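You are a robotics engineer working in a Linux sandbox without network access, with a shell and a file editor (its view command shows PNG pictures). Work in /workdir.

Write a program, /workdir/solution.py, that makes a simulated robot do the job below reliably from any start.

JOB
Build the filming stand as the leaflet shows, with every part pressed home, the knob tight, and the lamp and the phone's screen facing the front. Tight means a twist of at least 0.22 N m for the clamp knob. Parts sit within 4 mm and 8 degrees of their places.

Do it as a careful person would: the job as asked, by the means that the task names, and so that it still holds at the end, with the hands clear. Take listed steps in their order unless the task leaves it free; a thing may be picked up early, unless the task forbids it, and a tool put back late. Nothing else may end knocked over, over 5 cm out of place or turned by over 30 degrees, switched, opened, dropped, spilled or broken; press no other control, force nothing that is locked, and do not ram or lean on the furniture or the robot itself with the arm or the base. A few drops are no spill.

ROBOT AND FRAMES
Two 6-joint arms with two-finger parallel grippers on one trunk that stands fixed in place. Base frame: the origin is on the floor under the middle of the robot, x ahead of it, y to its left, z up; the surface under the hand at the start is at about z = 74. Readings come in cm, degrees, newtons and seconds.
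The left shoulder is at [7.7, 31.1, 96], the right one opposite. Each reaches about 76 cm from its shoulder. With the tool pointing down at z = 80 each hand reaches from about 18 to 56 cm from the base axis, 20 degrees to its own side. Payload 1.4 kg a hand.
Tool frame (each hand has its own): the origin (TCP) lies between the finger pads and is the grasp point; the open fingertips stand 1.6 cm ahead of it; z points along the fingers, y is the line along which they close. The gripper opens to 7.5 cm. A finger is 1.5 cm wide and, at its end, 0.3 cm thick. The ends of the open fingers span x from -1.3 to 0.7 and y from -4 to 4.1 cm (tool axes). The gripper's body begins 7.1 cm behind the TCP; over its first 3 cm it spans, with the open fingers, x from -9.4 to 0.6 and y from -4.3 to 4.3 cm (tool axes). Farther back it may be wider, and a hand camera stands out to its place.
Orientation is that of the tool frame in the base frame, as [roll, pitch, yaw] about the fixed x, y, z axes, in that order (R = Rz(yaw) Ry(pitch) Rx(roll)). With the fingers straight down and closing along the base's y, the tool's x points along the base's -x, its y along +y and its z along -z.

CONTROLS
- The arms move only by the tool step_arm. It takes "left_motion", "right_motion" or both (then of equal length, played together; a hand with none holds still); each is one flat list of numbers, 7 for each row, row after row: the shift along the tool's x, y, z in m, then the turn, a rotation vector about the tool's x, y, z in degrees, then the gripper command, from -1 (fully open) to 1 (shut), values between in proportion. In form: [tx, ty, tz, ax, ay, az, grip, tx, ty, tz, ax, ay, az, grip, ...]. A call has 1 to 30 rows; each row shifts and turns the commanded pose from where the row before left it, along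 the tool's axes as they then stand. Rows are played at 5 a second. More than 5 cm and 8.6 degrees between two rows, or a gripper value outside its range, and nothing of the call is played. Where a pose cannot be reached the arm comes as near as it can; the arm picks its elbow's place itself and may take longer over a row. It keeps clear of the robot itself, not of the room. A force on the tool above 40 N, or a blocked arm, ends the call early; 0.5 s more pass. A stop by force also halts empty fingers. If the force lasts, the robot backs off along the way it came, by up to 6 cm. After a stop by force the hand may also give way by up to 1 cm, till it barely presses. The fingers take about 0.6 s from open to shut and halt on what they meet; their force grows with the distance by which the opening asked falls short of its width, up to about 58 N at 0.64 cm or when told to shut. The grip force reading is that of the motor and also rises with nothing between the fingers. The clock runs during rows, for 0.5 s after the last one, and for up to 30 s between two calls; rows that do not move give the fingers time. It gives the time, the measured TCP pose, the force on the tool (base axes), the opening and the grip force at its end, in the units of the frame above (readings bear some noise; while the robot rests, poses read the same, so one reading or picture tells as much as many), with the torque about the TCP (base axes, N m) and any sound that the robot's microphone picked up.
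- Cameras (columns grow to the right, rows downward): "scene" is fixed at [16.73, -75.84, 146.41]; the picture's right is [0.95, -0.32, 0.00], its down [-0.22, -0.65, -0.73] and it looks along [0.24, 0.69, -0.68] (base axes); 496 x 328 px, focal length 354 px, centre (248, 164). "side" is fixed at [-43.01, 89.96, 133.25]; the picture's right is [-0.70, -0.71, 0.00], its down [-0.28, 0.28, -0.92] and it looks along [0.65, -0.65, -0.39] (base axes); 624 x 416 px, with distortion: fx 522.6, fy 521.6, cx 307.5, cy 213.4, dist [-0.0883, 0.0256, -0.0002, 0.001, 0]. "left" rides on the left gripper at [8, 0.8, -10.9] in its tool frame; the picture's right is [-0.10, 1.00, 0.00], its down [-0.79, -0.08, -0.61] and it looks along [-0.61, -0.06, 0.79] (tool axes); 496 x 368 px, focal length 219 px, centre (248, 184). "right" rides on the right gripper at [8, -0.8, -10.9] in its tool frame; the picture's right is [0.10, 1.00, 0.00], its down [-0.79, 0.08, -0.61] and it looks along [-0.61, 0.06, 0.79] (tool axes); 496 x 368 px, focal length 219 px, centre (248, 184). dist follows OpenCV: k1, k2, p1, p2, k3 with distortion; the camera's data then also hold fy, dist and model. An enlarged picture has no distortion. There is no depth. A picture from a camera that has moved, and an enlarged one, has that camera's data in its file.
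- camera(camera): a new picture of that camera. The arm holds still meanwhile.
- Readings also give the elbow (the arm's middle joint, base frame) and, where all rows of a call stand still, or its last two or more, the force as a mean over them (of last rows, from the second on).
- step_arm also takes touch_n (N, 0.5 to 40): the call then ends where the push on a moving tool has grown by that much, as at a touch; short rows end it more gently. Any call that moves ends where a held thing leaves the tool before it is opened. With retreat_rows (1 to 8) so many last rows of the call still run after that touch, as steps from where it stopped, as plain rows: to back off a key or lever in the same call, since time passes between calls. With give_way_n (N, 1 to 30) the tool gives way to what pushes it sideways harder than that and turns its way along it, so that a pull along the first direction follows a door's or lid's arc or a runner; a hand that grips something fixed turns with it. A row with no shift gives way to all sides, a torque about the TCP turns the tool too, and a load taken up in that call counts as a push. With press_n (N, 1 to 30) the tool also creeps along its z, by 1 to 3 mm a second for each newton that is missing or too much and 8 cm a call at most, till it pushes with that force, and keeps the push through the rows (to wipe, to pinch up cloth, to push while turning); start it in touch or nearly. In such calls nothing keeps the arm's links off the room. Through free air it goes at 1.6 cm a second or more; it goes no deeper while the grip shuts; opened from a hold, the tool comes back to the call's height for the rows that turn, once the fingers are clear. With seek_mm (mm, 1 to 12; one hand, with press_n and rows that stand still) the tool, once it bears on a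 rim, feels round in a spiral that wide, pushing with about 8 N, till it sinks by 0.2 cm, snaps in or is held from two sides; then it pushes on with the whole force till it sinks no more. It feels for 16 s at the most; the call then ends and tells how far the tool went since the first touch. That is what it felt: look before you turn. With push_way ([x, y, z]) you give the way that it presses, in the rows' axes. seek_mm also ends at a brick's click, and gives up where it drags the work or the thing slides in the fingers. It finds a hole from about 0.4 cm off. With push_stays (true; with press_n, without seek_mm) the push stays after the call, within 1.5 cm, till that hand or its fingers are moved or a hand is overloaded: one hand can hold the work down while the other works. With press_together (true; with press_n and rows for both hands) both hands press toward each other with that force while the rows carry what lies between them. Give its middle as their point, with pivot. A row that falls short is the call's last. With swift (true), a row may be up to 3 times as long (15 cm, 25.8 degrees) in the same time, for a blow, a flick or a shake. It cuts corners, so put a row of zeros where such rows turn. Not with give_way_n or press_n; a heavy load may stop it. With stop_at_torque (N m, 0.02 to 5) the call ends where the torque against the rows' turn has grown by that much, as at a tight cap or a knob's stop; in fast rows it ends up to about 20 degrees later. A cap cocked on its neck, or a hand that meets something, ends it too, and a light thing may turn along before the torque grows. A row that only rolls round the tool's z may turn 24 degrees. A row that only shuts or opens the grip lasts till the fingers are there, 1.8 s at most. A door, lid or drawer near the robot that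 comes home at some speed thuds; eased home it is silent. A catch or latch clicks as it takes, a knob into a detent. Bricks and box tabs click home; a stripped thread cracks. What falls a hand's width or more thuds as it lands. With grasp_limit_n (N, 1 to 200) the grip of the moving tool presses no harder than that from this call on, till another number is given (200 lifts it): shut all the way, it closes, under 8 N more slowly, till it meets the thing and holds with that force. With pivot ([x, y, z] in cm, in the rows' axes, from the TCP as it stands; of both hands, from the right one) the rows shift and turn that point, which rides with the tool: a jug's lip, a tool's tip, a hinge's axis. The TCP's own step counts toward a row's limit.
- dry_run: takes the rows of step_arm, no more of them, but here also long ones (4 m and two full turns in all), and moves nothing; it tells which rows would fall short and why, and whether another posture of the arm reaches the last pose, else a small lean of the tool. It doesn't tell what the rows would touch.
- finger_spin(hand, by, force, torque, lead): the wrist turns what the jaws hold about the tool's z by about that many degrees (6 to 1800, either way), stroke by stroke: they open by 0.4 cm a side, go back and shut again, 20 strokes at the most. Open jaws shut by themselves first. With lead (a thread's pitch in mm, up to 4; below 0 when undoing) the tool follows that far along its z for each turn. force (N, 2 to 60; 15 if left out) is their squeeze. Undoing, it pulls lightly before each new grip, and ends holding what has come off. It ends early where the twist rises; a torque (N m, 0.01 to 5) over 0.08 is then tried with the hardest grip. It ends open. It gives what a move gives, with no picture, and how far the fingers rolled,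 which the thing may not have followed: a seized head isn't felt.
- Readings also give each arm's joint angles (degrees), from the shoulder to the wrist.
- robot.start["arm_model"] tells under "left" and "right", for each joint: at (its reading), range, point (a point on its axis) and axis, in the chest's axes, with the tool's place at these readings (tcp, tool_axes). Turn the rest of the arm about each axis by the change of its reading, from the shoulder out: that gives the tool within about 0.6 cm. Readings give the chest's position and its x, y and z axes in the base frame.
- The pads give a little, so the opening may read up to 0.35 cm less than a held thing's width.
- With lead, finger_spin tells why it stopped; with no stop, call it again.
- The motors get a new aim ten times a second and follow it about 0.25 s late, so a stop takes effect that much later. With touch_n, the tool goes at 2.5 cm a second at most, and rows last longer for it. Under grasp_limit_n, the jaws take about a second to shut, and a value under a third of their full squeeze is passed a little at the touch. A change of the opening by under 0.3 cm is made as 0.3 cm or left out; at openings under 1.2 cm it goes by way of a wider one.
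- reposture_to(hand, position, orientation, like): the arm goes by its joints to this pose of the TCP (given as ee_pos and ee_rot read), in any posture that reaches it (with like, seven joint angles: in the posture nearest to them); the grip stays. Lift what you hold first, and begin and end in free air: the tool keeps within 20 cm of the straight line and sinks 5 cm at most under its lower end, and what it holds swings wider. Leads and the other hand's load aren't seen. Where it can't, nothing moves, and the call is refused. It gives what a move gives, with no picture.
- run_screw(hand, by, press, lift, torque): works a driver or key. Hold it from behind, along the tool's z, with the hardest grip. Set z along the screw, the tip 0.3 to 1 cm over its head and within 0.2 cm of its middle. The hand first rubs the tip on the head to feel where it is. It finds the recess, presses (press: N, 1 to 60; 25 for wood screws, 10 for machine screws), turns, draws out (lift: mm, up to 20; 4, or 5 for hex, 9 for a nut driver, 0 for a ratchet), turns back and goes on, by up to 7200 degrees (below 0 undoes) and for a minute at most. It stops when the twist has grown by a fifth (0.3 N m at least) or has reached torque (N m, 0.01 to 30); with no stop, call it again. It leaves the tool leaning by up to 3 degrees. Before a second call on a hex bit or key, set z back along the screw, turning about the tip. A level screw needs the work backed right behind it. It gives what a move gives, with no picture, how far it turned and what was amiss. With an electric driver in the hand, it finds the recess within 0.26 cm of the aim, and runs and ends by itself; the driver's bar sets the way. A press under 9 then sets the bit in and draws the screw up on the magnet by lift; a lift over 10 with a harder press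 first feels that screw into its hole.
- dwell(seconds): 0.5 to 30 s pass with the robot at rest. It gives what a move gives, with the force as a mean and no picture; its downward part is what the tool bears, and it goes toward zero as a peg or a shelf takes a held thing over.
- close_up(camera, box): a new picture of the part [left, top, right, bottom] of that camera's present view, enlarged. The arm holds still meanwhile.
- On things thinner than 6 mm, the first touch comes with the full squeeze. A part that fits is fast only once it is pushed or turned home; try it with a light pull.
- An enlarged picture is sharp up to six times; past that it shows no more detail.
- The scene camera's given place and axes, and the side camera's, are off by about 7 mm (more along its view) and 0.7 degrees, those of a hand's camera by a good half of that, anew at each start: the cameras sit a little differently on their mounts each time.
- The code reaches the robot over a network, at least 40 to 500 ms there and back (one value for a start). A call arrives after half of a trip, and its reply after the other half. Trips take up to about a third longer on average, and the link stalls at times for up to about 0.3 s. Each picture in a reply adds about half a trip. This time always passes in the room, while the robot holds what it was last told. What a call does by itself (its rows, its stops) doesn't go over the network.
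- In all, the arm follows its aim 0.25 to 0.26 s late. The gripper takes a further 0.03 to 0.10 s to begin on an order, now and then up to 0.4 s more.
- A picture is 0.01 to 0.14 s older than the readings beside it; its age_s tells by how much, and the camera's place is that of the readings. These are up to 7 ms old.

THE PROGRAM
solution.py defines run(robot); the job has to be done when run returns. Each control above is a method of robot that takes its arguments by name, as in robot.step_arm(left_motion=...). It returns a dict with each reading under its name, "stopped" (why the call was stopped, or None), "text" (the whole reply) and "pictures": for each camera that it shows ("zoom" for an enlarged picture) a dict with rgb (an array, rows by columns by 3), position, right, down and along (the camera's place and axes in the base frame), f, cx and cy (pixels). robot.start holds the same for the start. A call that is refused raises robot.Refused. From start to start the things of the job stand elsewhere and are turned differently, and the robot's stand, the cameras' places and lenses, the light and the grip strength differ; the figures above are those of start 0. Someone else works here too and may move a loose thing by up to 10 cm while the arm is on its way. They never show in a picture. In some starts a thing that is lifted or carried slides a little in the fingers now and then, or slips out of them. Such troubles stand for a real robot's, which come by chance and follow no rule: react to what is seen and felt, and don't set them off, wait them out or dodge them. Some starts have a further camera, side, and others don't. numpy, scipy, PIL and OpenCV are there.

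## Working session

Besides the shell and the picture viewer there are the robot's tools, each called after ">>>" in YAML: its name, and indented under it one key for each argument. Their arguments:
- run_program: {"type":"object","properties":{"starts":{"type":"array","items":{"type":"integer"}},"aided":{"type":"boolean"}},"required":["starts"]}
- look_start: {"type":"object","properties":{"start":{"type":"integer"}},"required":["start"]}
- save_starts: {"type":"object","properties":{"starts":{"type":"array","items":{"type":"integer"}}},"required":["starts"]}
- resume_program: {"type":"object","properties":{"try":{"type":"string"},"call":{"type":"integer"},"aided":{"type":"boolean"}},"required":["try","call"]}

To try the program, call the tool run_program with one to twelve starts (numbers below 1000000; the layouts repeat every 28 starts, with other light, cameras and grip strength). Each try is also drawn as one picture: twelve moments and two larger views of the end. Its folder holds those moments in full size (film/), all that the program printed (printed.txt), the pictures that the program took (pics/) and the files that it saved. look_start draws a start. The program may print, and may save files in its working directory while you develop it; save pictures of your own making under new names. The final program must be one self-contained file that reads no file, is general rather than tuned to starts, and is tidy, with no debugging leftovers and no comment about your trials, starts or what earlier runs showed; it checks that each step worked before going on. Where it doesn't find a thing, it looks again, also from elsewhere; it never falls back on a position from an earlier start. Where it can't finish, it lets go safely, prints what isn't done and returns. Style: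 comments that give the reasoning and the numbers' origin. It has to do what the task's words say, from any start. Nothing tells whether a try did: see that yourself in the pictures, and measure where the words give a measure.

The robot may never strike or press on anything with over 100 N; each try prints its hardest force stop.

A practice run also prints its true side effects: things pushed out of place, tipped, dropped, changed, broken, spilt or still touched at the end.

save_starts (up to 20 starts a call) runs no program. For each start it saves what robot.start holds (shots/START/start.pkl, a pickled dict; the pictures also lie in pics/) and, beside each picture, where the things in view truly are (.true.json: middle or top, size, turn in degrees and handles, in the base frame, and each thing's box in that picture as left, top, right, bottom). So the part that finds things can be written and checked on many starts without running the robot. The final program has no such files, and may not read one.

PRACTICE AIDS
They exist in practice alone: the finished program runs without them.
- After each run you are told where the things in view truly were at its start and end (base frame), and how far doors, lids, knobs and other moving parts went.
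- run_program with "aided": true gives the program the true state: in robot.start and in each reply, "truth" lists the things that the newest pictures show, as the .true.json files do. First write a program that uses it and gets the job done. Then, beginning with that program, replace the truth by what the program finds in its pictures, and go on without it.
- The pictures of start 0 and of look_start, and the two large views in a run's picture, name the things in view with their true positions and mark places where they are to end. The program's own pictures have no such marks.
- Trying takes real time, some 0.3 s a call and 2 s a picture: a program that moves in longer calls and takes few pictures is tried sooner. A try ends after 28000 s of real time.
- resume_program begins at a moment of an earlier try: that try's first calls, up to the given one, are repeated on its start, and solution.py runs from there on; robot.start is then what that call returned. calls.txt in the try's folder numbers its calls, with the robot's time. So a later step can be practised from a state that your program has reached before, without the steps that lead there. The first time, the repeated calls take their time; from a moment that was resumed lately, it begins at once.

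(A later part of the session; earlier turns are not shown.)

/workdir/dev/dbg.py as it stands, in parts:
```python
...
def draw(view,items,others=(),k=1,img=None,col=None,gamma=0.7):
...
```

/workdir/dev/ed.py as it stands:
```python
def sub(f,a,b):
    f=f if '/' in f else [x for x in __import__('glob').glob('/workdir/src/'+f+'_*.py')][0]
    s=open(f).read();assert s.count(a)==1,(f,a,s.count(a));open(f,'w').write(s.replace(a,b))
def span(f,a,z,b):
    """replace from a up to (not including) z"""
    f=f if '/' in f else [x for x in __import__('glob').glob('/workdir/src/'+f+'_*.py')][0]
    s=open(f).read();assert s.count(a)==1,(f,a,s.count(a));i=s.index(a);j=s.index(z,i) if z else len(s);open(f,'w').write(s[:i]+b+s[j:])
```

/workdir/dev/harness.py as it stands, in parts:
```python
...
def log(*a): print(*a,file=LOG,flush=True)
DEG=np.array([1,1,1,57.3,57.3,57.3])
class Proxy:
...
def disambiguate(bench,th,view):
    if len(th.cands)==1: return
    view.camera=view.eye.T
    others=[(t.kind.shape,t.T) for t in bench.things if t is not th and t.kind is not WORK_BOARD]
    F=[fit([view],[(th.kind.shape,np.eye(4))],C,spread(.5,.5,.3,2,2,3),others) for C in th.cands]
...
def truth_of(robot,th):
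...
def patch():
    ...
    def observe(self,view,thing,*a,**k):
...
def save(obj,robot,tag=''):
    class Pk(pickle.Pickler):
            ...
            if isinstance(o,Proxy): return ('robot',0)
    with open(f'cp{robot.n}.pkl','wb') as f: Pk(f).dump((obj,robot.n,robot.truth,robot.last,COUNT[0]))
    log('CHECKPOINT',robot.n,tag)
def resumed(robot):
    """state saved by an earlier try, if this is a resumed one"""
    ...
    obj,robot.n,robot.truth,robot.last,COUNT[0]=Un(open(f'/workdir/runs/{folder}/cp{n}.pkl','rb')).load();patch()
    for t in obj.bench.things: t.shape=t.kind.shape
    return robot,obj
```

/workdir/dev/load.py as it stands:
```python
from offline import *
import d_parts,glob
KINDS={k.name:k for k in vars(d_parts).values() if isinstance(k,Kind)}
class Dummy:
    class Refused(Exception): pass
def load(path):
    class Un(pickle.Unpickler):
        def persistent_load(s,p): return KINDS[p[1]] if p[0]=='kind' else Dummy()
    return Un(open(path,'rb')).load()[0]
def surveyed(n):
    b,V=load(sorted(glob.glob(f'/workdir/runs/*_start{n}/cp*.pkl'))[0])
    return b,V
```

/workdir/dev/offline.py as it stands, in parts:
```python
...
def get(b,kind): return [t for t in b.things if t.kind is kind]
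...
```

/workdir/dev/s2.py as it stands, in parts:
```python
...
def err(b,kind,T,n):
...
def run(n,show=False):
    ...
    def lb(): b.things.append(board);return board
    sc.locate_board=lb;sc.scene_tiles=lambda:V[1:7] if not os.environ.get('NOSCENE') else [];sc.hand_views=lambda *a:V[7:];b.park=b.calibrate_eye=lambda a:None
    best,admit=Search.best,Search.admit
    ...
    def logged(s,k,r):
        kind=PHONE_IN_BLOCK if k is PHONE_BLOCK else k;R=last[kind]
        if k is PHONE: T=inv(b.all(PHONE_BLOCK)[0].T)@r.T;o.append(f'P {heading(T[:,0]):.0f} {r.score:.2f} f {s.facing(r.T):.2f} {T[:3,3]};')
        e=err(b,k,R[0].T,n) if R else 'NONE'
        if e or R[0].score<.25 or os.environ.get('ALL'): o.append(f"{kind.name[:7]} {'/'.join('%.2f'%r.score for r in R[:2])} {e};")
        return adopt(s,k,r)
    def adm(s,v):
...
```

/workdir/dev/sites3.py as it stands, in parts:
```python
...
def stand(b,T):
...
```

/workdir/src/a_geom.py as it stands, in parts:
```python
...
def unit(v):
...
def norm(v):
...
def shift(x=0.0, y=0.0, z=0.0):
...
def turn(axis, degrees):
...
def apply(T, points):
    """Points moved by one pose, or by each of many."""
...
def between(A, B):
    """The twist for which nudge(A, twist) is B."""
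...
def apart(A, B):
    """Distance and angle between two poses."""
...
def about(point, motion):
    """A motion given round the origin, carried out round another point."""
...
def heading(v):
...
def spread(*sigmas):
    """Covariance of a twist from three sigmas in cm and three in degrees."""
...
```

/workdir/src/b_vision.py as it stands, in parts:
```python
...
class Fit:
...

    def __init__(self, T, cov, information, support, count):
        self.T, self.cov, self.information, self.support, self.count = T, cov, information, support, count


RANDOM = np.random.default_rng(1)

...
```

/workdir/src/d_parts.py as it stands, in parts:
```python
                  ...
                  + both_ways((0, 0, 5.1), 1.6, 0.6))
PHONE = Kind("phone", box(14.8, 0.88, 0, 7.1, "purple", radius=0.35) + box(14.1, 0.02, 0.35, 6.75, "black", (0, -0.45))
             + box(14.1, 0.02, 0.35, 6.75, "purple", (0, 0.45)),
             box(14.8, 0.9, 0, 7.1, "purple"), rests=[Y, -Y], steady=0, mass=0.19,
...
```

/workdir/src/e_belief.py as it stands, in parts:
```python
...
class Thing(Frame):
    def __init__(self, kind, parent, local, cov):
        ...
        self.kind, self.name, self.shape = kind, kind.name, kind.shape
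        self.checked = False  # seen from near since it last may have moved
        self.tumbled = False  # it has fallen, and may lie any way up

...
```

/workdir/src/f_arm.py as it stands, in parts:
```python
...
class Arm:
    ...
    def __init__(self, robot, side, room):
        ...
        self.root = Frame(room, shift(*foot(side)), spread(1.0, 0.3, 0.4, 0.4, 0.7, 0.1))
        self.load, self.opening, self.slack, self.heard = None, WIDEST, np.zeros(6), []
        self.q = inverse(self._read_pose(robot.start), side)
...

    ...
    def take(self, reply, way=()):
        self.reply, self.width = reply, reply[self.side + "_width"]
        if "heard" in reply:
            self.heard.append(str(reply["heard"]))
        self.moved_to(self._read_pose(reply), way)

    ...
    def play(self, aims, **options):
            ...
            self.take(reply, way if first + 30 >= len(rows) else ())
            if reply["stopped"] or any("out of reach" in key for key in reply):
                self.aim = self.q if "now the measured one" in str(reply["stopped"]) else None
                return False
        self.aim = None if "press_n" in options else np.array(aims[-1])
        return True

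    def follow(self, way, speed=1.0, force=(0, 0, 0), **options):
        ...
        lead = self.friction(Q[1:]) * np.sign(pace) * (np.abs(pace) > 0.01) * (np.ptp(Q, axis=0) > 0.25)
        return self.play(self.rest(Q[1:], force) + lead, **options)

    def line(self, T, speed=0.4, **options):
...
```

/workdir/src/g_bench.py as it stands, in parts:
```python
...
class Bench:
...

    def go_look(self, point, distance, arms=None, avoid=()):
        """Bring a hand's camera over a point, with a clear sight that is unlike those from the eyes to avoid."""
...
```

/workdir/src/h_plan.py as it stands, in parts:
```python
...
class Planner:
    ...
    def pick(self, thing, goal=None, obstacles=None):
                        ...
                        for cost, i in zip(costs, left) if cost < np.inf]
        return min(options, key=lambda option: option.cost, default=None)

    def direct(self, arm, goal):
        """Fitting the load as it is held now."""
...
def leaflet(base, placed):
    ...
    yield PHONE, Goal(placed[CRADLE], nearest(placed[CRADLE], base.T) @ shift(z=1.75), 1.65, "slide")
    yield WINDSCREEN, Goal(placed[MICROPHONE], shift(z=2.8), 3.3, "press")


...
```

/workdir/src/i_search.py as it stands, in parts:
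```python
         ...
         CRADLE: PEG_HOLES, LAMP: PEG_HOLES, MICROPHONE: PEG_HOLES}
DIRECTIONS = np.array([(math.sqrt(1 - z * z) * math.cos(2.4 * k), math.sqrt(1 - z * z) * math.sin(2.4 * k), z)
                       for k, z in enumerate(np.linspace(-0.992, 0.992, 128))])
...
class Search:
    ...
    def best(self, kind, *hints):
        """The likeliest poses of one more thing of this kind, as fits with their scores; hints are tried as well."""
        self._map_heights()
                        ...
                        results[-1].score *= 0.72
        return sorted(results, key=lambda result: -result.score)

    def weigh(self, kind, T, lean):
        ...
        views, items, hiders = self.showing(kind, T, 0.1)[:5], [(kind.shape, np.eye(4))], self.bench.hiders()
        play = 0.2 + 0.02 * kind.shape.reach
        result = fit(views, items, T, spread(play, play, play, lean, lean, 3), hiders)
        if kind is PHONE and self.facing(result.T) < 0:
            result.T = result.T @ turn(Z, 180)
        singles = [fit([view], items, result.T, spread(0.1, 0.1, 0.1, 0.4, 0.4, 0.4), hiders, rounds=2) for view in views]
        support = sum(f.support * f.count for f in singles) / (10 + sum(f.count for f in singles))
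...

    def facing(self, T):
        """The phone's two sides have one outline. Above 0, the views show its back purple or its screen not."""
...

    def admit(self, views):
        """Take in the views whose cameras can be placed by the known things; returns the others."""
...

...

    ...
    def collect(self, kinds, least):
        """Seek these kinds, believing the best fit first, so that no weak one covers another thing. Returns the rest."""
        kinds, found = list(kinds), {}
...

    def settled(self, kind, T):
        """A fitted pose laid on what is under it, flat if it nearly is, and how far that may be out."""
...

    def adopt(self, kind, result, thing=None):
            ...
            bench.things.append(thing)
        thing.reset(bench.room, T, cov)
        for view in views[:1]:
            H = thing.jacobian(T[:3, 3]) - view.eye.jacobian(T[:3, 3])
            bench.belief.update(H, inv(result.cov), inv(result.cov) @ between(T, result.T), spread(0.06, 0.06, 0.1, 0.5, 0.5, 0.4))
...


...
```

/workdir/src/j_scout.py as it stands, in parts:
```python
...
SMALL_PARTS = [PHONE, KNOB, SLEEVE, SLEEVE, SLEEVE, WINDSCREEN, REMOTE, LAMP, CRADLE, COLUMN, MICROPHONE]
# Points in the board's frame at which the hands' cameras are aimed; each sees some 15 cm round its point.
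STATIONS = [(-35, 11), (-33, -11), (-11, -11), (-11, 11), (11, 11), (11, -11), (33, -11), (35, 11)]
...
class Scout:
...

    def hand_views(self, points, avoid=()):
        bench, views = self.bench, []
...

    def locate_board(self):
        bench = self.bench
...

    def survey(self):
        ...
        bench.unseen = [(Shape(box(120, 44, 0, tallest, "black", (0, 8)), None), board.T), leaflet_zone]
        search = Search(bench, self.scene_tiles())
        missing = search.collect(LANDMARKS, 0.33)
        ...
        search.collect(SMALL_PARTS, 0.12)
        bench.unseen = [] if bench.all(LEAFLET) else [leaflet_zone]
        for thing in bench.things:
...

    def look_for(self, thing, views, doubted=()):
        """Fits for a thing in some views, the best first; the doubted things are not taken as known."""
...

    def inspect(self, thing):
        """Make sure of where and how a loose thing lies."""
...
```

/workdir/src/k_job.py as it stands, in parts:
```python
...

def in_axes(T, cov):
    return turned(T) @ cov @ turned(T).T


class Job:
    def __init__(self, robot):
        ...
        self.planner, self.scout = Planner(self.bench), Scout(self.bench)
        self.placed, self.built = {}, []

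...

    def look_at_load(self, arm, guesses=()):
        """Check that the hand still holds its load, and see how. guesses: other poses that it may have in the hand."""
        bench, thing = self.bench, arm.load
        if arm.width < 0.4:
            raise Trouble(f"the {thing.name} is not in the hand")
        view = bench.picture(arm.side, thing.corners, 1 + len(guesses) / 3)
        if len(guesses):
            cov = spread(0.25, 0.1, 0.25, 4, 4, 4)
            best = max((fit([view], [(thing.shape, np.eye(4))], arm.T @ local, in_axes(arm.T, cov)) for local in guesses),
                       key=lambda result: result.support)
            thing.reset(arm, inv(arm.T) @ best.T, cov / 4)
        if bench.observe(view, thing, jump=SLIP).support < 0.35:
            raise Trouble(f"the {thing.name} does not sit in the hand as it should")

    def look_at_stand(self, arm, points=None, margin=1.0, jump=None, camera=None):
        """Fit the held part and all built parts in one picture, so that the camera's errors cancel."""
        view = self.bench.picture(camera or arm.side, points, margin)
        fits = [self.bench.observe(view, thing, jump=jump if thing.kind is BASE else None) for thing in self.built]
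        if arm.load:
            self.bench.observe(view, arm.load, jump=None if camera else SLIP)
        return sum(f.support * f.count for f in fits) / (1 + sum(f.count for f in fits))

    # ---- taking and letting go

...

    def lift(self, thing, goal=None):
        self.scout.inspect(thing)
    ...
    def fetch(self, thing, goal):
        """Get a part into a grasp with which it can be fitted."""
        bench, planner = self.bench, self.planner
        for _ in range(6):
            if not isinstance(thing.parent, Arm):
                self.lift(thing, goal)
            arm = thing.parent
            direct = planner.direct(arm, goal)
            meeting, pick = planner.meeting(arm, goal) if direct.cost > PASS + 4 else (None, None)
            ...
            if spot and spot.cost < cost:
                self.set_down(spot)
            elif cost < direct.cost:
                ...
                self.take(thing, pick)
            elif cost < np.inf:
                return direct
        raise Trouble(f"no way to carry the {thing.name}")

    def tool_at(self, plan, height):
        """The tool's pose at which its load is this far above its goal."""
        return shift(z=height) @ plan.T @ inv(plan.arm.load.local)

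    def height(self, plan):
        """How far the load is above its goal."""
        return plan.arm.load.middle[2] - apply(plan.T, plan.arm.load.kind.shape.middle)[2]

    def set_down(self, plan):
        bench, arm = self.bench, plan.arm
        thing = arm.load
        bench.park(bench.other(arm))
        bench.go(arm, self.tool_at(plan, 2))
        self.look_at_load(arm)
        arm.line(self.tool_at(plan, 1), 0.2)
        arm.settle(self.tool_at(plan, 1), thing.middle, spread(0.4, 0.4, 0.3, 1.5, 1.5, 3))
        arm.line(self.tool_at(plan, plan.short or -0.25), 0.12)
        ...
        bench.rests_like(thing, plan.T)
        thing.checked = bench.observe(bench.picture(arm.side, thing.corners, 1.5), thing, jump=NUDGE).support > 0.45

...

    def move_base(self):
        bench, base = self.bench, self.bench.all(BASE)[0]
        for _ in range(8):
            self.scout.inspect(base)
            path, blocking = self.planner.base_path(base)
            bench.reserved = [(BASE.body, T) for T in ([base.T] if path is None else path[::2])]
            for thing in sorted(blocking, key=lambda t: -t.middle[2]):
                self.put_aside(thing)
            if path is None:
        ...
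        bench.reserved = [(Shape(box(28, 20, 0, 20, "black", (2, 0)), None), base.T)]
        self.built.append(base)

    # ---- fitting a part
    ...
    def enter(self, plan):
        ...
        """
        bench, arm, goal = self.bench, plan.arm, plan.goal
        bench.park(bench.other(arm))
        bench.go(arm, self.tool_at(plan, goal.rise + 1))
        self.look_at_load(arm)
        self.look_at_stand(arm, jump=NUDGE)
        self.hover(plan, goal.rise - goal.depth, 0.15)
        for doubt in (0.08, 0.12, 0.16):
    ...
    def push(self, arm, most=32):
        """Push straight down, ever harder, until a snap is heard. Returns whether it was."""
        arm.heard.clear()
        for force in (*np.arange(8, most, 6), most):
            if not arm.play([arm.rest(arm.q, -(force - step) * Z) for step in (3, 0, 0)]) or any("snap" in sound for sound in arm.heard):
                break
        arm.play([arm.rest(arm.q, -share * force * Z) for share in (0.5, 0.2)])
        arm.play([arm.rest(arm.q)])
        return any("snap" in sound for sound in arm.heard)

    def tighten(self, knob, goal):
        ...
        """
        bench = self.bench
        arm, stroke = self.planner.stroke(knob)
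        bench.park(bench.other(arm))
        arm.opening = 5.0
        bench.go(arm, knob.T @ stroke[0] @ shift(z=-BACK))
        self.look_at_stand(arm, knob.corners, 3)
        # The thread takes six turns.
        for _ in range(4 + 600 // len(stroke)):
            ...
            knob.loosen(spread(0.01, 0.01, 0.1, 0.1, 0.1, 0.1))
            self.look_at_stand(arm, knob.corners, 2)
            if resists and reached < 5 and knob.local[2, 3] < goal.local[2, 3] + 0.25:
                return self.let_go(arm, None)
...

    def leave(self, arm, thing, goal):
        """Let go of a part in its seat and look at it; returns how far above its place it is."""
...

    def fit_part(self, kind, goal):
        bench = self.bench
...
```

```bash
cd /workdir && cat > /tmp/e.py <<'EOF'
from ed import *
# ---- parts
sub('d','''box(14.1, 0.02, 0.35, 6.75, "black", (0, -0.45))
             + box(14.1, 0.02, 0.35, 6.75, "purple", (0, 0.45)),''','''box(14.2, 0.02, 0.22, 6.88, "black", (0, -0.45))
             + box(14.2, 0.02, 0.1, 7.0, "purple", (0, 0.45)),''')
sub('h','Goal(placed[MICROPHONE], shift(z=2.8), 3.3, "press")','Goal(placed[MICROPHONE], shift(z=3.28), 2.82, "press")')
sub('h','''        return min(options, key=lambda option: option.cost, default=None)

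    def stroke''','''        if not options:
            raise Trouble(f"no way to press the {thing.name} home")
        return min(options, key=lambda option: option.cost)

    def stroke''')
# ---- search
sub('i','''DIRECTIONS = np.array''','''# Things whose front and back have one outline: the colour of the back, and points on it.
BACKS = {PHONE: ("purple", [(x, 0.45, z) for x in range(-6, 7, 2) for z in (3.5, 5, 6)]),
         LAMP: ("black", [(x, 1.0, z) for x in range(-2, 3) for z in (3.2, 4.3, 5.4)])}
DIRECTIONS = np.array''')
span('i','''    def facing(self, T):''','''    def admit(''','''    def facing(self, kind, T):
        """Above 0 if the views show the back's colour on the back rather than on the front."""
        colour, back = BACKS[kind]
        evidence, hiders = 0.0, self.bench.hiders(*self.bench.all(kind))
        for clue, side in itertools.product(self.clues, (1, -1)):
            points = apply(T, np.array(back) * (1, side, 1))
            squarely = max(0, side * T[:3, 1] @ unit(clue.view.camera[:3, 3] - points.mean(0)) - 0.15)
            alike = likeness(clue.hsv[clue.at(clue.view.project(points))], COLOURS[colour])
            evidence += side * squarely * np.mean((alike - 0.45) * clue.view.unhidden(points, hiders))
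        return evidence

''')
sub('i','''        if kind is PHONE and self.facing(result.T) < 0:
            result.T = result.T @ turn(Z, 180)
''','')
sub('i','''        play = 0.2 + 0.02''','''        if kind in BACKS and self.facing(kind, T) < 0:
            T = T @ turn(Z, 180)
        play = 0.2 + 0.02''')
sub('i','''        """The likeliest poses of one more thing of this kind, as fits with their scores; hints are tried as well."""''',
'''        """The likeliest pose of one more thing of this kind, as a fit with a score; hints are tried as well."""''')
sub('i','''        return sorted(results, key=lambda result: -result.score)
''','''        best = max(results, key=lambda result: result.score, default=Fit(None, None, None, 0, 0))
        # It is clear how the thing lies unless another way to lie at that place fits nearly as well.
        rivals = [r.score for r in results if norm(np.ptp(apply(np.array([r.T, best.T]), kind.shape.middle[None]), axis=0)) < 3
                  and min(apart(r.T, best.T @ S)[1] for S in kind.symmetries) > 25]
        best.clear = best.score > 1.25 * max(rivals, default=0) and (kind not in BACKS or self.facing(kind, best.T) > 0.08)
        return best
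''')
sub('b','''T, cov, information, support, count


RANDOM''','''T, cov, information, support, count
        self.score, self.clear = 0.0, False  # set by a search


RANDOM''')
span('i','''        """Seek these kinds, believing''','''    def settled(''','''        """Seek things of these kinds; returns the kinds that were not found.

        The large ones come first, for parts lie on them, and the leaflet has pictures of parts. Then
        the best fit is always believed first, so that no weak one covers another thing.
        """
        missing = []
        for large in (True, False):
            wanted, fits = [kind for kind in kinds if (kind in SUPPORTS or kind is LEAFLET) == large], {}
            while wanted:
                for kind in wanted:
                    fits[kind] = fits.get(kind) or self.best(PHONE_IN_BLOCK if kind is PHONE_BLOCK else kind)
                kind = max(wanted, key=lambda k: fits[k].score)
                if fits[kind].score < least:
                    break
                wanted.remove(kind)
                thing = self.adopt(kind, fits.pop(kind))
                fits = {k: f for k, f in fits.items()
                        if not f.score or thing.kind.body.distance(apply(inv(thing.T) @ f.T, k.probes)).min() > 0.3}
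            missing += wanted
        return missing

''')
sub('i','''        thing.reset(bench.room, T, cov)
        for view in views[:1]:''','''        thing.reset(bench.room, T, cov)
        thing.sure = result.clear and result.score > 0.38
        for view in views[:1]:''')
sub('e','''        self.checked = False  # seen''','''        self.sure = False     # a search has left no doubt of what it is and how it lies
        self.checked = False  # seen''')
# ---- bench
span('g','''    def go_look(''',None,'''    def viewpoints(self, point, distance, avoid):
        """Arms and tool poses from which a hand's camera has a clear sight of a point, the best first."""
        options = []
        for arm in self.arms.values():
            # The fingers fill the lower half of the picture, so the point goes into the upper half.
            sight = apply(arm.eye.local, distance * unit(Z - 0.38 * Y))
            tools = shift(*point) @ turn(Z, heading(point - foot(arm.side))) @ ATTITUDES @ shift(*-sight)
            Q, rays = arm.joints(tools, True), unit(apply(tools, arm.eye.local[None, :3, 3])[:, 0] - point)
            cost = 10 * (1 - rays[:, 2]) + 5 / np.maximum(leeway(Q), 1) + np.abs(Q - arm.q).max(1) / 100
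            for eye in avoid:
                cost += 6 * np.clip((rays @ unit(eye - point) - 0.85) / 0.15, 0, 1)
            good = np.flatnonzero(leeway(Q) > 3)
            options += [(cost[i], arm, tools[i], rays[i]) for i in good[self.clearance(arm, Q[good], False) > 2]]
        for _, arm, T, ray in sorted(options, key=lambda option: option[0]):
            line = point + np.outer(np.arange(5, distance - 5), ray)
            if self.gaps(line[None], np.zeros(len(line)), self.hiders())[0] > 0.7:
                yield arm, T

    def go_look(self, point, distance, avoid=()):
        """Bring a hand's camera over a point, this near if it can, and unlike the eyes to avoid."""
        for further in (0, 6, 12, 18):
            for arm, T in self.viewpoints(point, distance + further, avoid):
                self.park(self.other(arm))
                self.go(arm, T)
                return arm
        raise Trouble("no place to look from")
''')
# ---- arm
sub('f','''            if reply["stopped"] or any("out of reach" in key for key in reply):
                self.aim = self.q if "now the measured one" in str(reply["stopped"]) else None
                return False
        self.aim = None if "press_n" in options else np.array(aims[-1])
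        return True
''','''            short = reply["stopped"] or any("out of reach" in key for key in reply)
            self.aim = np.array(aims[-1]) if not short else self.q if "now the measured one" in str(reply["stopped"]) else None
            if self.load and self.width < 0.4:
                self.aim = None
                raise Trouble(f"the {self.load.name} slipped out of the hand")
            if short:
                return False
        return True
''')
sub('f','''        return self.play(self.rest(Q[1:], force) + lead, **options)
''','''        arrived = self.play(self.rest(Q[1:], force) + lead, **options)
        if not arrived and self.load and self.load.kind.soft and "left the tool" in str(self.reply["stopped"]):
            # The robot takes the give of foam for a lost load, so the way is taken up again from there.
            rest = Q[2 + np.abs(Q[1:] - self.q).max(1).argmin():]
            return not len(rest) or self.follow(rest, speed, force, **options)
        return arrived
''')
# ---- scout
span('j','''    def hand_views(''','''    def locate_board''','''    def hand_views(self, points, avoid=(), margin=16):
        bench, views = self.bench, []
        for point in points:
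            try:
                arm = bench.go_look(point, 38, avoid)
                views.append(bench.keep(bench.picture(arm.side, point[None], margin)))
            except Trouble as trouble:
                print(f"Leaving out a view: {trouble}.")
        return views

    def stations(self, further=1.0):
        return apply(self.bench.board.T, [(further * x, further * y, 0) for x, y in STATIONS])

''')
span('j','''        search = Search(bench, self.scene_tiles())''','''        bench.unseen = [] if''','''        views = self.scene_tiles()
        if bench.picture("scene").unhidden(self.stations(), []).mean() < 0.8:
            # A parked arm is in the camera's way; stretched forward, it hides another part of the board.
            arm = bench.arms["left" if bench.eyes["scene"].T[1, 3] > 0 else "right"]
            bench.go(arm, shift(*foot(arm.side)) @ shift(24, 0, 4) @ turn(Y, 180))
            views += self.scene_tiles()
        search = Search(bench, views)
        missing = search.collect(LANDMARKS, 0.33)
        views = self.hand_views(self.stations())
        # The large things place the hands' cameras, whose views then show more large things.
        for least in (0.25, 0.15):
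            views = search.admit(views)
            missing = search.collect(missing, least)
        search.admit(views)
        self.clear_up(search, search.collect(missing + [LEAFLET] + SMALL_PARTS, FAINT))
''')
span('j','''    def look_for(''','''    def inspect(''','''    def clear_up(self, search, missing):
        """Take closer views of what is in doubt, and wider ones while something is missing; then seek both anew."""
        bench = self.bench
        for further in (1.3, 0.6, 1.0):
            doubtful = [t for t in bench.things if not t.sure and t.kind not in (WORK_BOARD, LEAFLET)]
            lacking = set(missing) - {LEAFLET}
            if not lacking and (further == 1.0 or not doubtful):
                break
            for point, margin in [(t.middle, t.shape.reach + 5) for t in doubtful] + [(p, 16) for p in self.stations(further) if lacking]:
                eyes = [clue.view.camera[:3, 3] for clue in search.clues if clue.view.holds(clue.view.project(point), 40)]
                search.admit(self.hand_views([point], eyes[-2:], margin))
            bench.things = [t for t in bench.things if t not in doubtful]
            missing = search.collect(missing + [t.kind for t in doubtful], FAINT)

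    def look_for(self, thing, views, doubted=()):
        """Seek a thing in some views and believe a fair fit; the doubted things are not taken as known."""
        bench, known = self.bench, self.bench.things
        bench.things = [t for t in known if t is not thing and t not in doubted and not bench.rides_on(t, thing)]
        try:
            search = Search(bench, views, thing.tumbled)
            result = search.best(thing.kind, thing.T)
            if result.score > FAINT:
                search.adopt(thing.kind, result, thing)
                bench.lay(thing)
        finally:
            bench.things = known
        return result

    def confirm(self, thing):
        """Look at a thing from near, and from further sides while it is not clear how it lies."""
        bench, kind, views = self.bench, thing.kind, []
        while len(views) < 3:
            arm = bench.go_look(thing.middle, 21 + kind.shape.reach / 2, [view.camera[:3, 3] for view in views])
            views.append(bench.keep(bench.picture(arm.side, thing.corners, 4)))
            bench.observe(views[-1], thing, 0.5, NUDGE if len(views) == 1 else None)
            result = self.look_for(thing, views)
            if result.score > 0.25 and result.clear or result.score < FAINT and len(views) > 1:
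                break
        return result.score > FAINT

    def seek(self, thing):
        """Find a thing that is not where it was thought to be: nearby at first, then anywhere, then from other sides."""
        bench, here, eyes = self.bench, np.r_[thing.middle[:2], BOARD], []
        for points in ([here], self.stations(), self.stations(1.3)):
            views = self.hand_views(points, eyes)
            eyes += [view.camera[:3, 3] for view in views]
            for arm in bench.arms.values():
                bench.park(arm)
            views += self.scene_tiles() if len(points) > 1 else [bench.picture("scene", patch_of_table(shift(*here), 28, 28))]
            # What has only been seen from afar may be this very thing, taken for another.
            doubted = [t for t in bench.things if not (t.checked or t.sure) and t.kind in SMALL_PARTS and t.kind is not thing.kind]
            for others in ([], doubted)[:1 + bool(doubted)]:
                if self.look_for(thing, views, others).score > FAINT and self.confirm(thing):
                    return True
        return False

''')
sub('j','''# Points in the board's frame''','''FAINT = 0.12  # true fits score 0.2 to 0.6, chance ones seldom over 0.15
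# Points in the board's frame''')
# ---- job
span('k','''    def look_at_load(''','''    def look_at_stand''','''    def look_at_load(self, arm, guesses=()):
        """See how the hand holds its load. guesses: other poses that it may have in the hand."""
        bench, thing = self.bench, arm.load
        for margin in (1 + len(guesses) / 3, 4):
            view = bench.picture(arm.side, thing.corners, margin)
            if margin == 4:
                # It may have slid or swung far between the pads.
                poses = arm.T @ np.array([shift(x, 0, z) @ about(PAD * Z, turn(Y, angle)) @ thing.local
                                          for x, z, angle in RANDOM.normal(size=(4000, 3)) * (0.9, 0.9, 25)])
                search = Search(bench, [view], True)
                guesses = inv(arm.T) @ search.unlike(thing.kind, poses, search.judge(thing.kind, poses, 0.2), 4)
            if len(guesses):
                cov = spread(0.25, 0.1, 0.25, 4, 4, 4)
                best = max((fit([view], [(thing.shape, np.eye(4))], arm.T @ local, in_axes(arm.T, cov)) for local in guesses),
                           key=lambda result: result.support)
                if best.support > 0.35:
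                    thing.reset(arm, inv(arm.T) @ best.T, cov / 4)
            if bench.observe(view, thing, jump=SLIP).support > 0.35:
                return
        thing.tumbled = True
        raise Trouble(f"the {thing.name} does not sit in the hand as it should")

''')
span('k','''        for _ in range(6):
            if not isinstance(thing.parent, Arm):''','''            direct = planner''','''        for _ in range(8):
            if not isinstance(thing.parent, Arm):
                self.lift(thing, goal)
            arm, held = thing.parent, thing.local
            self.withdraw(arm, goal)
''')
sub('k','''        """Get a part into a grasp with which it can be fitted."""''','''        """Get a part into a grasp with which it can be fitted, and bring it over its mate."""''')
sub('k','''            elif cost < np.inf:
                return direct
        raise Trouble(f"no way to carry the {thing.name}")
''','''            elif cost < np.inf:
                bench.park(bench.other(arm))
                bench.go(arm, self.tool_at(direct, goal.rise + 1))
                self.look_at_load(arm)
                if max(np.divide(apart(held, thing.local), (0.5, 6))) < 1:
                    return direct
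        raise Trouble(f"no way to carry the {thing.name}")

    def withdraw(self, arm, goal):
        """Lift the load straight out of its mate, if it is in or on it."""
        offset = arm.load.T[:3, 3] - goal.T[:3, 3]
        if norm(offset[:2]) < 2 and offset[2] < goal.rise:
            arm.line(shift(z=goal.rise + 0.5 - offset[2]) @ arm.T, 0.2)
''')
sub('k','''        bench.go(arm, self.tool_at(plan, 2))
        self.look_at_load(arm)
''','''        bench.go(arm, self.tool_at(plan, 2))
        if not thing.tumbled:
            self.look_at_load(arm)
''')
sub('k','''thing, jump=NUDGE).support > 0.45''','''thing, jump=NUDGE).support > 0.5
        thing.checked &= not thing.tumbled''')
sub('k','''        bench, arm, goal = self.bench, plan.arm, plan.goal
        bench.park(bench.other(arm))
        bench.go(arm, self.tool_at(plan, goal.rise + 1))
        self.look_at_load(arm)
        self.look_at_stand(arm, jump=NUDGE)
''','''        arm, goal = plan.arm, plan.goal
        if self.look_at_stand(arm, jump=NUDGE) < 0.25:
            self.base.checked = False
            raise Trouble("the stand is not where it was")
''')
sub('k','''        arm.heard.clear()
        for force in (*np.arange(8, most, 6), most):
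            if not arm.play([arm.rest(arm.q, -(force - step) * Z) for step in (3, 0, 0)]) or any("snap" in sound for sound in arm.heard):
                break
''','''        for force in (*np.arange(8, most, 6), most):
            if arm.snapped or not arm.play([arm.rest(arm.q, -(force - step) * Z) for step in (3, 0, 0)]):
                break
''')
sub('k','''        arm.play([arm.rest(arm.q, -share * force * Z) for share in (0.5, 0.2)])
        arm.play([arm.rest(arm.q)])
        return any("snap" in sound for sound in arm.heard)
''','''        arm.play([arm.rest(arm.q, -share * (force - 6) * Z) for share in (0.5, 0.2)])
        arm.play([arm.rest(arm.q)])
''')
sub('k','''until a snap is heard. Returns whether it was."""''','''until a snap is heard."""''')
sub('f','''self.slack, self.heard = None, WIDEST, np.zeros(6), []''','''self.slack, self.snapped = None, WIDEST, np.zeros(6), False''')
sub('f','''        if "heard" in reply:
            self.heard.append(str(reply["heard"]))
''','''        self.snapped |= "snap" in str(reply.get("heard"))
''')
sub('k','''        bench, base = self.bench, self.bench.all(BASE)[0]
        for _ in range(8):''','''        bench = self.bench
        base = self.base = self.find(BASE)
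        for _ in range(8):''')
sub('k','''        self.built.append(base)
''','''        self.built = [base]
''')
sub('k',"self.placed, self.built = {}, []","self.base, self.built, self.placed, self.done = None, [], {}, {}")
sub('k','''    def lift(self, thing''','''    def find(self, kind):
        """A thing of this kind that is not built in yet: the one in hand, or else the nearest to the stand."""
        things = [t for t in self.bench.all(kind) if t not in self.built] or [self.scout.missing(kind)]
        return min(things, key=lambda t: (self.bench.loose(t), norm(t.middle - (self.base or t).middle)))

    def lift(self, thing''')
span('k','''    def leave(self''',None,'''    def look_at_seat(self, arm, thing, goal):
        """Take a part to be in its seat, and check that. Returns how far above its place it is."""
        symmetry = min(thing.kind.symmetries, key=lambda S: apart(goal.T @ S, thing.T)[1])
        thing.reset(goal.parent, goal.local @ symmetry, SEATED)
        self.look_at_stand(arm, thing.corners, 3)
        for other_sides in range(3):
            view = self.bench.picture(arm.side, thing.corners, 2)
            if self.bench.observe(view, thing, jump=HUNG_UP).support > 0.35:
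                return thing.local[2, 3] - goal.local[2, 3]
            if other_sides < 2:
                arm = self.bench.go_look(thing.middle, 24, [view.camera[:3, 3]])
                self.look_at_stand(arm, thing.corners, 6, NUDGE)
        self.lose(thing)
        raise Trouble(f"the {thing.name} is not in its seat")

    def bring(self, thing, goal):
        """Put a part into its seat and let go. Returns whether it was heard to snap home."""
        plan = self.fetch(thing, goal)
        arm = plan.arm
        arm.snapped = False
        self.enter(plan)
        self.sink(plan)
        if goal.finish == "press" and wrist_lever(arm.T) < 7:
            self.push(arm)
        self.let_go(arm, goal.parent)
        return arm.snapped

    def fit_part(self, kind, goal, afresh):
        """One step of the leaflet, from whatever state an earlier try has left; afresh: from a new grasp."""
        bench, thing, snapped = self.bench, self.find(kind), False
        self.scout.inspect(self.base)
        if isinstance(thing.parent, Arm) and (thing.tumbled or afresh and kind.steady):
            self.withdraw(thing.parent, goal)
            self.put_aside(thing)
            thing.checked = False
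        if thing.parent is not goal.parent or afresh:
            snapped = self.bring(thing, goal)
            arm = min(bench.arms.values(), key=lambda a: norm(a.T[:3, 3] - thing.middle))
        else:
            arm = bench.go_look(thing.middle, 24)
        high = self.look_at_seat(arm, thing, goal)
        if goal.finish == "turn":
            self.tighten(thing, goal)
        elif high > 0.3 or goal.finish == "press" and not snapped:
            pick = self.planner.pressing(thing)
            self.grasp(thing, pick)
            pick.arm.snapped = False
            self.push(pick.arm)
            self.let_go(pick.arm, None)
            if self.look_at_seat(pick.arm, thing, goal) > 0.3:
                raise Trouble(f"the {thing.name} does not go home")
        return thing

    # ---- mishaps, and the whole

    def lose(self, thing):
        """A thing has fallen: it lies somewhere below, any way up."""
        thing.reset(self.bench.room, shift(*thing.middle[:2], BOARD) @ thing.kind.rests[0], spread(4, 4, 1, 20, 20, 20))
        thing.shape, thing.checked, thing.sure, thing.tumbled = thing.kind.shape, False, False, True

    def recover(self, goal=None):
        """After a mishap: see what the hands still hold, and free the empty ones."""
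        bench, reply = self.bench, self.robot.dwell(seconds=0.5)
        for arm in bench.arms.values():
            arm.take(reply)
            thing = arm.load
            if thing and arm.width < 0.4:
                arm.load = None
                # What slips out over its mate most likely drops into it.
                if goal and norm((thing.T - goal.T)[:2, 3]) < 0.5:
                    thing.hand_to(goal.parent)
                    thing.shape = thing.kind.shape
                else:
                    self.lose(thing)
        for arm in bench.arms.values():
            if not arm.load and bench.clearance(arm, arm.q[None])[0] < 2:
                self.let_go(arm, None, STAND_OFF if bench.other(arm).load else BACK)
            elif arm.load and goal:
                self.withdraw(arm, goal)

    def attempt(self, step, goal=None):
        """Do a step, trying again after mishaps; the step is told whether to start afresh."""
        for tries in range(6):
            try:
                if tries:
                    self.recover(goal)
                return step(tries in (2, 4))
            except Exception as trouble:
                print(f"Trying again: {trouble}.")
        raise Trouble("six tries have failed")

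    def look_over(self):
        """Look at the finished stand from three sides. Returns the steps whose parts are not as they should be."""
        bench, views = self.bench, []
        middle = apply(self.base.T, (*SOCKET, 17))
        supports = {thing: [] for thing in self.built}
        for _ in range(3):
            arm = bench.go_look(middle, 32, [middle + Z] + [view.camera[:3, 3] for view in views])
            self.look_at_stand(arm, jump=NUDGE)
            views.append(bench.keep(bench.picture(arm.side, np.vstack([t.corners for t in self.built]))))
            for thing in self.built:
                result = bench.observe(views[-1], thing, jump=HUNG_UP if thing.kind in UNCLAMPED else None)
                supports[thing] += [result.support] * (result.count > 20)
        search, wrong = Search(bench, views), []
        for step, (thing, goal) in self.done.items():
            if thing.kind not in UNCLAMPED:
                continue
            if max(supports[thing], default=1) < 0.3:
                self.lose(thing)
                wrong.append(step)
            elif thing.kind in BACKS and search.facing(thing.kind, thing.T) < -0.1:
                thing.reset(thing.parent, thing.local @ turn(Z, 180), SEATED)
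                wrong.append(step)
            elif thing.local[2, 3] > goal.local[2, 3] + 0.35:
                wrong.append(step)
        return wrong

    def build(self):
        for step, (kind, goal) in enumerate(leaflet(self.base, self.placed)):
            if step not in self.done:
                thing = self.attempt(functools.partial(self.fit_part, kind, goal), goal)
                self.built.append(thing)
                self.placed[kind], self.done[step] = thing, (thing, goal)

    def work(self):
        self.attempt(lambda afresh: self.scout.survey())
        self.attempt(lambda afresh: self.move_base())
        for _ in range(3):
            self.build()
            wrong = self.attempt(lambda afresh: self.look_over())
            if not wrong:
                return
            for step in wrong:
                self.built.remove(self.done.pop(step)[0])
        raise Trouble("some parts do not stay as they should")

    def stand_clear(self):
        """Put down whatever is still held, and take both hands away."""
        for arm in self.bench.arms.values():
            if arm.load:
                self.put_aside(arm.load)
        for arm in self.bench.arms.values():
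            self.bench.park(arm)


def run(robot):
    job = Job(robot)
    try:
        job.work()
        print("The stand is built and checked.")
    except Trouble as trouble:
        print(f"Giving up: {trouble}. Not done:", ", ".join(kind.name for step, kind in enumerate(ORDER) if step not in job.done))
    try:
        job.recover()
        job.attempt(lambda afresh: job.stand_clear())
    except Exception as trouble:
        print(f"The hands are not clear: {trouble}.")
''')
sub('k','''

def in_axes''','''ORDER = (REMOTE, COLUMN, SLEEVE, SHORT_ARM, SLEEVE, LONG_ARM, SLEEVE, MEDIUM_ARM, KNOB, CRADLE, LAMP, MICROPHONE, PHONE, WINDSCREEN)
UNCLAMPED = (REMOTE, CRADLE, LAMP, MICROPHONE, PHONE, WINDSCREEN)


def in_axes''')
sub('k','''        if thing.parent is not goal.parent or afresh:
''','''        backwards = kind in BACKS and apart(thing.T, goal.T)[1] > 90
        if thing.parent is not goal.parent or afresh or backwards:
''')
sub('k','''            self.look_at_stand(arm, knob.corners, 2)
''','''            self.look_at_stand(arm, knob.corners, 2, also=[knob])
''')
sub('k','''        self.look_at_stand(arm, knob.corners, 3)
''','''        self.look_at_stand(arm, knob.corners, 3, also=[knob])
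''')
sub('k',"jump=None, camera=None):","jump=None, camera=None, also=()):")
sub('k',"if thing.kind is BASE else None) for thing in self.built]","if thing.kind is BASE else None) for thing in [*self.built, *also]]")
EOF
./py /tmp/e.py && cat > dev/aid.py <<'EOF'
"""logging hooks"""
from harness import *
import k_job,builtins
from k_job import Job,Scout,wrist_lever
sl=lambda T:round(math.degrees(math.acos(np.clip(-T[2,2],-1,1))))
def wrap(cls,name,before=None,after=None):
    f=getattr(cls,name)
    def g(self,*a,**k):
        if before: before(self,*a,**k)
        r=f(self,*a,**k)
        if after: after(self,r,*a,**k)
        return r
    setattr(cls,name,g)
def hooks(robot):
    now=lambda j=0:f"[{robot.n} t={robot.last['t']:.0f} cpu={time.process_time():.0f}]"
    wrap(Job,'grasp',lambda j,th,p:log(now(j),'GRASP',th.name,p.arm.side,f'cost {p.cost:.1f} slant {sl(th.T@p.grasp)}','skew'*p.skewed,'at',th.middle.round(1),'grip',p.grasp[:3,3]),
         lambda j,r,th,p:log('  width',p.arm.width,'want',p.width,'off',between(th.T@p.grasp,p.arm.T)*DEG))
    wrap(Job,'take',None,lambda j,r,th,p:log('  in hand',between(inv(p.grasp),th.local)*DEG))
    st=lambda tag:(lambda j,r,p:log(' ',now(j),tag,'off',between(p.T,p.arm.load.T)*DEG,'h %.2f'%j.height(p)))
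    wrap(k_job.Planner,'direct',None,lambda p,r,arm,g:log('  direct %.1f'%r.cost))
    wrap(Job,'sink',None,st('sink'))
    def hov(j,r,p,*a,**k): j._h=between(p.T,p.arm.load.T)*DEG
    wrap(Job,'hover',None,hov)
    def tapped(j,r,p,aside,*a):
        d=between(p.T,p.arm.load.T)*DEG;log(f'  tap[{j.robot.n}] aim',np.array(aside),'hover',j._h[:2],'land',d[:2],'h %.2f'%(j.height(p)-p.goal.depth),'rot',d[3:].round(1))
    wrap(Job,'tap',None,tapped)
    wrap(Job,'enter',lambda j,p:log(now(j),'FIT',p.arm.side,f'cost {p.cost:.1f} slant {sl(j.tool_at(p,0))} short {p.short:.1f}'))
    wrap(Job,'look_at_seat',None,lambda j,r,arm,th,g:log(' ',now(j),'left high %.2f'%r,truth_of(j.robot,th) or ''))
    wrap(Job,'drag',None,lambda j,r,base,p,path:log(' ',now(j),'dragged off',between(path[-1],base.T)*DEG))
    wrap(Job,'set_down',lambda j,p:log(now(j),'PUT',p.T[:3,3]))
    wrap(Job,'push',None,lambda j,r,arm,**k:log(' ',now(j),'push snap',arm.snapped,'lever %.1f'%wrist_lever(arm.T)))
    wrap(Job,'fit_part',lambda j,k,g,a:(save(j,j.robot,k.name),log(now(j),'STEP',k.name,'afresh'*a)),None)
    wrap(Job,'move_base',lambda j:(save(j,j.robot,'base'),log(now(j),'STEP base')),None)
    wrap(Job,'look_over',lambda j:(save(j,j.robot,'over'),log(now(j),'STEP over')),lambda j,r:log(now(j),'WRONG',r,{t.name[:5]:round(t.local[2,3]-g.local[2,3],2) for t,g in j.done.values()}))
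    wrap(Search,'adopt',None,lambda s,r,k,res,*a:log('  adopt',k.name,f'{res.score:.2f}','clear'*int(res.clear),r.middle.round(1),'tilt %d'%sl(r.T@turn(X,180)),len(s.clues),'views'))
    wrap(Search,'collect',None,lambda s,r,*a:log(' ',now(),'collected; missing',[k.name for k in r]))
    wrap(Scout,'look_for',None,lambda s,r,th,*a:r.score>.12 or log('  notfound',th.name,f'{r.score:.2f}'))
    wrap(Scout,'seek',lambda s,th:log(now(),'SEEK',th.name))
    def pr(*a):
        builtins.print(*a);log(now(),'SAYS',*a)
        if sys.exc_info()[0] and sys.exc_info()[0] is not Trouble: log(traceback.format_exc())
    k_job.print=sys.modules['j_scout'].print=pr
def main(robot):
    try:
        r=resumed(robot)
        if r:
            hooks(r[0]);j=r[1];k_job.Job=lambda robot:j
            j.scout.survey=lambda:None
            if j.built: j.move_base=lambda:None
            k_job.run(r[0])
        else:
            robot=Proxy(robot);hooks(robot);patch();k_job.run(robot)
    except Exception: log(traceback.format_exc())
EOF
cat > /tmp/e.py <<'EOF'
from ed import *
sub('dev/harness.py',"""        view.camera=view.eye.T
        view.img=draw(""","""        if not thing.checked and thing.parent is self.room and not thing.tumbled: return f
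        view.camera=view.eye.T
        view.img=draw(""")
sub('dev/harness.py',"""    with open(f'cp{robot.n}.pkl','wb') as f: Pk(f).dump""","""    for o in (obj,getattr(obj,'scout',obj)):
        for a in ('survey','move_base'): getattr(o,'__dict__',{}).pop(a,None)
    with open(f'cp{robot.n}.pkl','wb') as f: Pk(f).dump""")
sub('dev/harness.py',"    for t in obj.bench.things: t.shape=t.kind.shape\n","    for t in obj.bench.things: t.shape=t.kind.shape\n    for e in obj.bench.eyes.values(): pass\n")
span('dev/s2.py','''    last={}''','''        return adopt''','''    adopt=Search.adopt;remember=best
    def logged(s,k,r):
        if k is PHONE: T=inv(b.all(PHONE_BLOCK)[0].T)@r.T;o.append(f'P {heading(T[:,0]):.0f} {T[:3,3]};')
        e=err(b,k,r.T,n)
        if e or r.score<.25 or os.environ.get('ALL'): o.append(f"{k.name[:7]} {r.score:.2f}{'c'*int(r.clear)} {e};")
''')
sub('dev/s2.py',"sc.hand_views=lambda *a:V[7:];","sc.hand_views=lambda *a:V[7:];sc.clear_up=lambda *a:None;b.picture=lambda *a:V[0];b.go=lambda *a:None;")
EOF
./py /tmp/e.py; cat > solution.py <<'EOF'
import sys; sys.path[:0]=['/workdir/dev','/workdir/src']
import aid
def run(robot): aid.main(robot)
EOF
./py -c "import k_job" && ./s2 | sed 's/\[0\/[0-9]\]//g'
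```

```text
41 22s    lamp 23c; P -90 [-2.05 -0.24  27]; phone 23c;
42 21s    P -90 [-1.86  05  58];
43 19s    P -90 [-1.88 -0.04  52];
45 22s phone b 38c 2.0cm tilt 1/0 BAD;    P -91 [-1.82 -0.15  45];
47 43s [2/8]  base 25c;  lamp 51c 1.3cm tilt 91/91 BAD; shutter 43c 33.3cm tilt 51/0 BAD; cradle 46c 36.2cm tilt 92/90 BAD; P -90 [-2.09  0.3   25]; phone 37c 1.4cm tilt 1/0 BAD; sleeve 20c 2.0cm tilt 2/0 BAD; sleeve 28c 2.1cm tilt 1/0 BAD; short a 15c 1.9cm tilt 1/0 BAD; NO medium arm NO long arm NO sleeve
49 20s    P -90 [-1.98  05  66]; shutter 34c 0.4cm tilt 14/0 BAD; windscr 23; microph 19c; column 19c;
50 24s base 43c 1.3cm tilt 0/0 BAD;    cradle 32 0.9cm tilt 90/0 BAD; column 21c 10.8cm tilt 93/90 BAD; NO phone
52 20s    P -90 [-2.32  34  22]; phone 19c; NO windscreen
54 24s    P -90 [-2.    12  58]; phone 23c;
56 20s    P -89 [-1.8  -0.17  21];
59 23s phone b 48c 1.5cm tilt 1/0 BAD; [1/4]  medium  23c;  sleeve 37c 0.4cm tilt 7/0 BAD; cradle 34 27.6cm tilt 68/90 BAD; P -90 [-1.99  24  62]; phone 25; lamp 24c 0.3cm tilt 93/99 BAD; microph 16c 3.2cm tilt 94/95 BAD; NO column
62 20s    cradle 46 0.3cm tilt 6/0 BAD; P -90 [-2.07 -0.14  67]; phone 24c; microph 22c;
```

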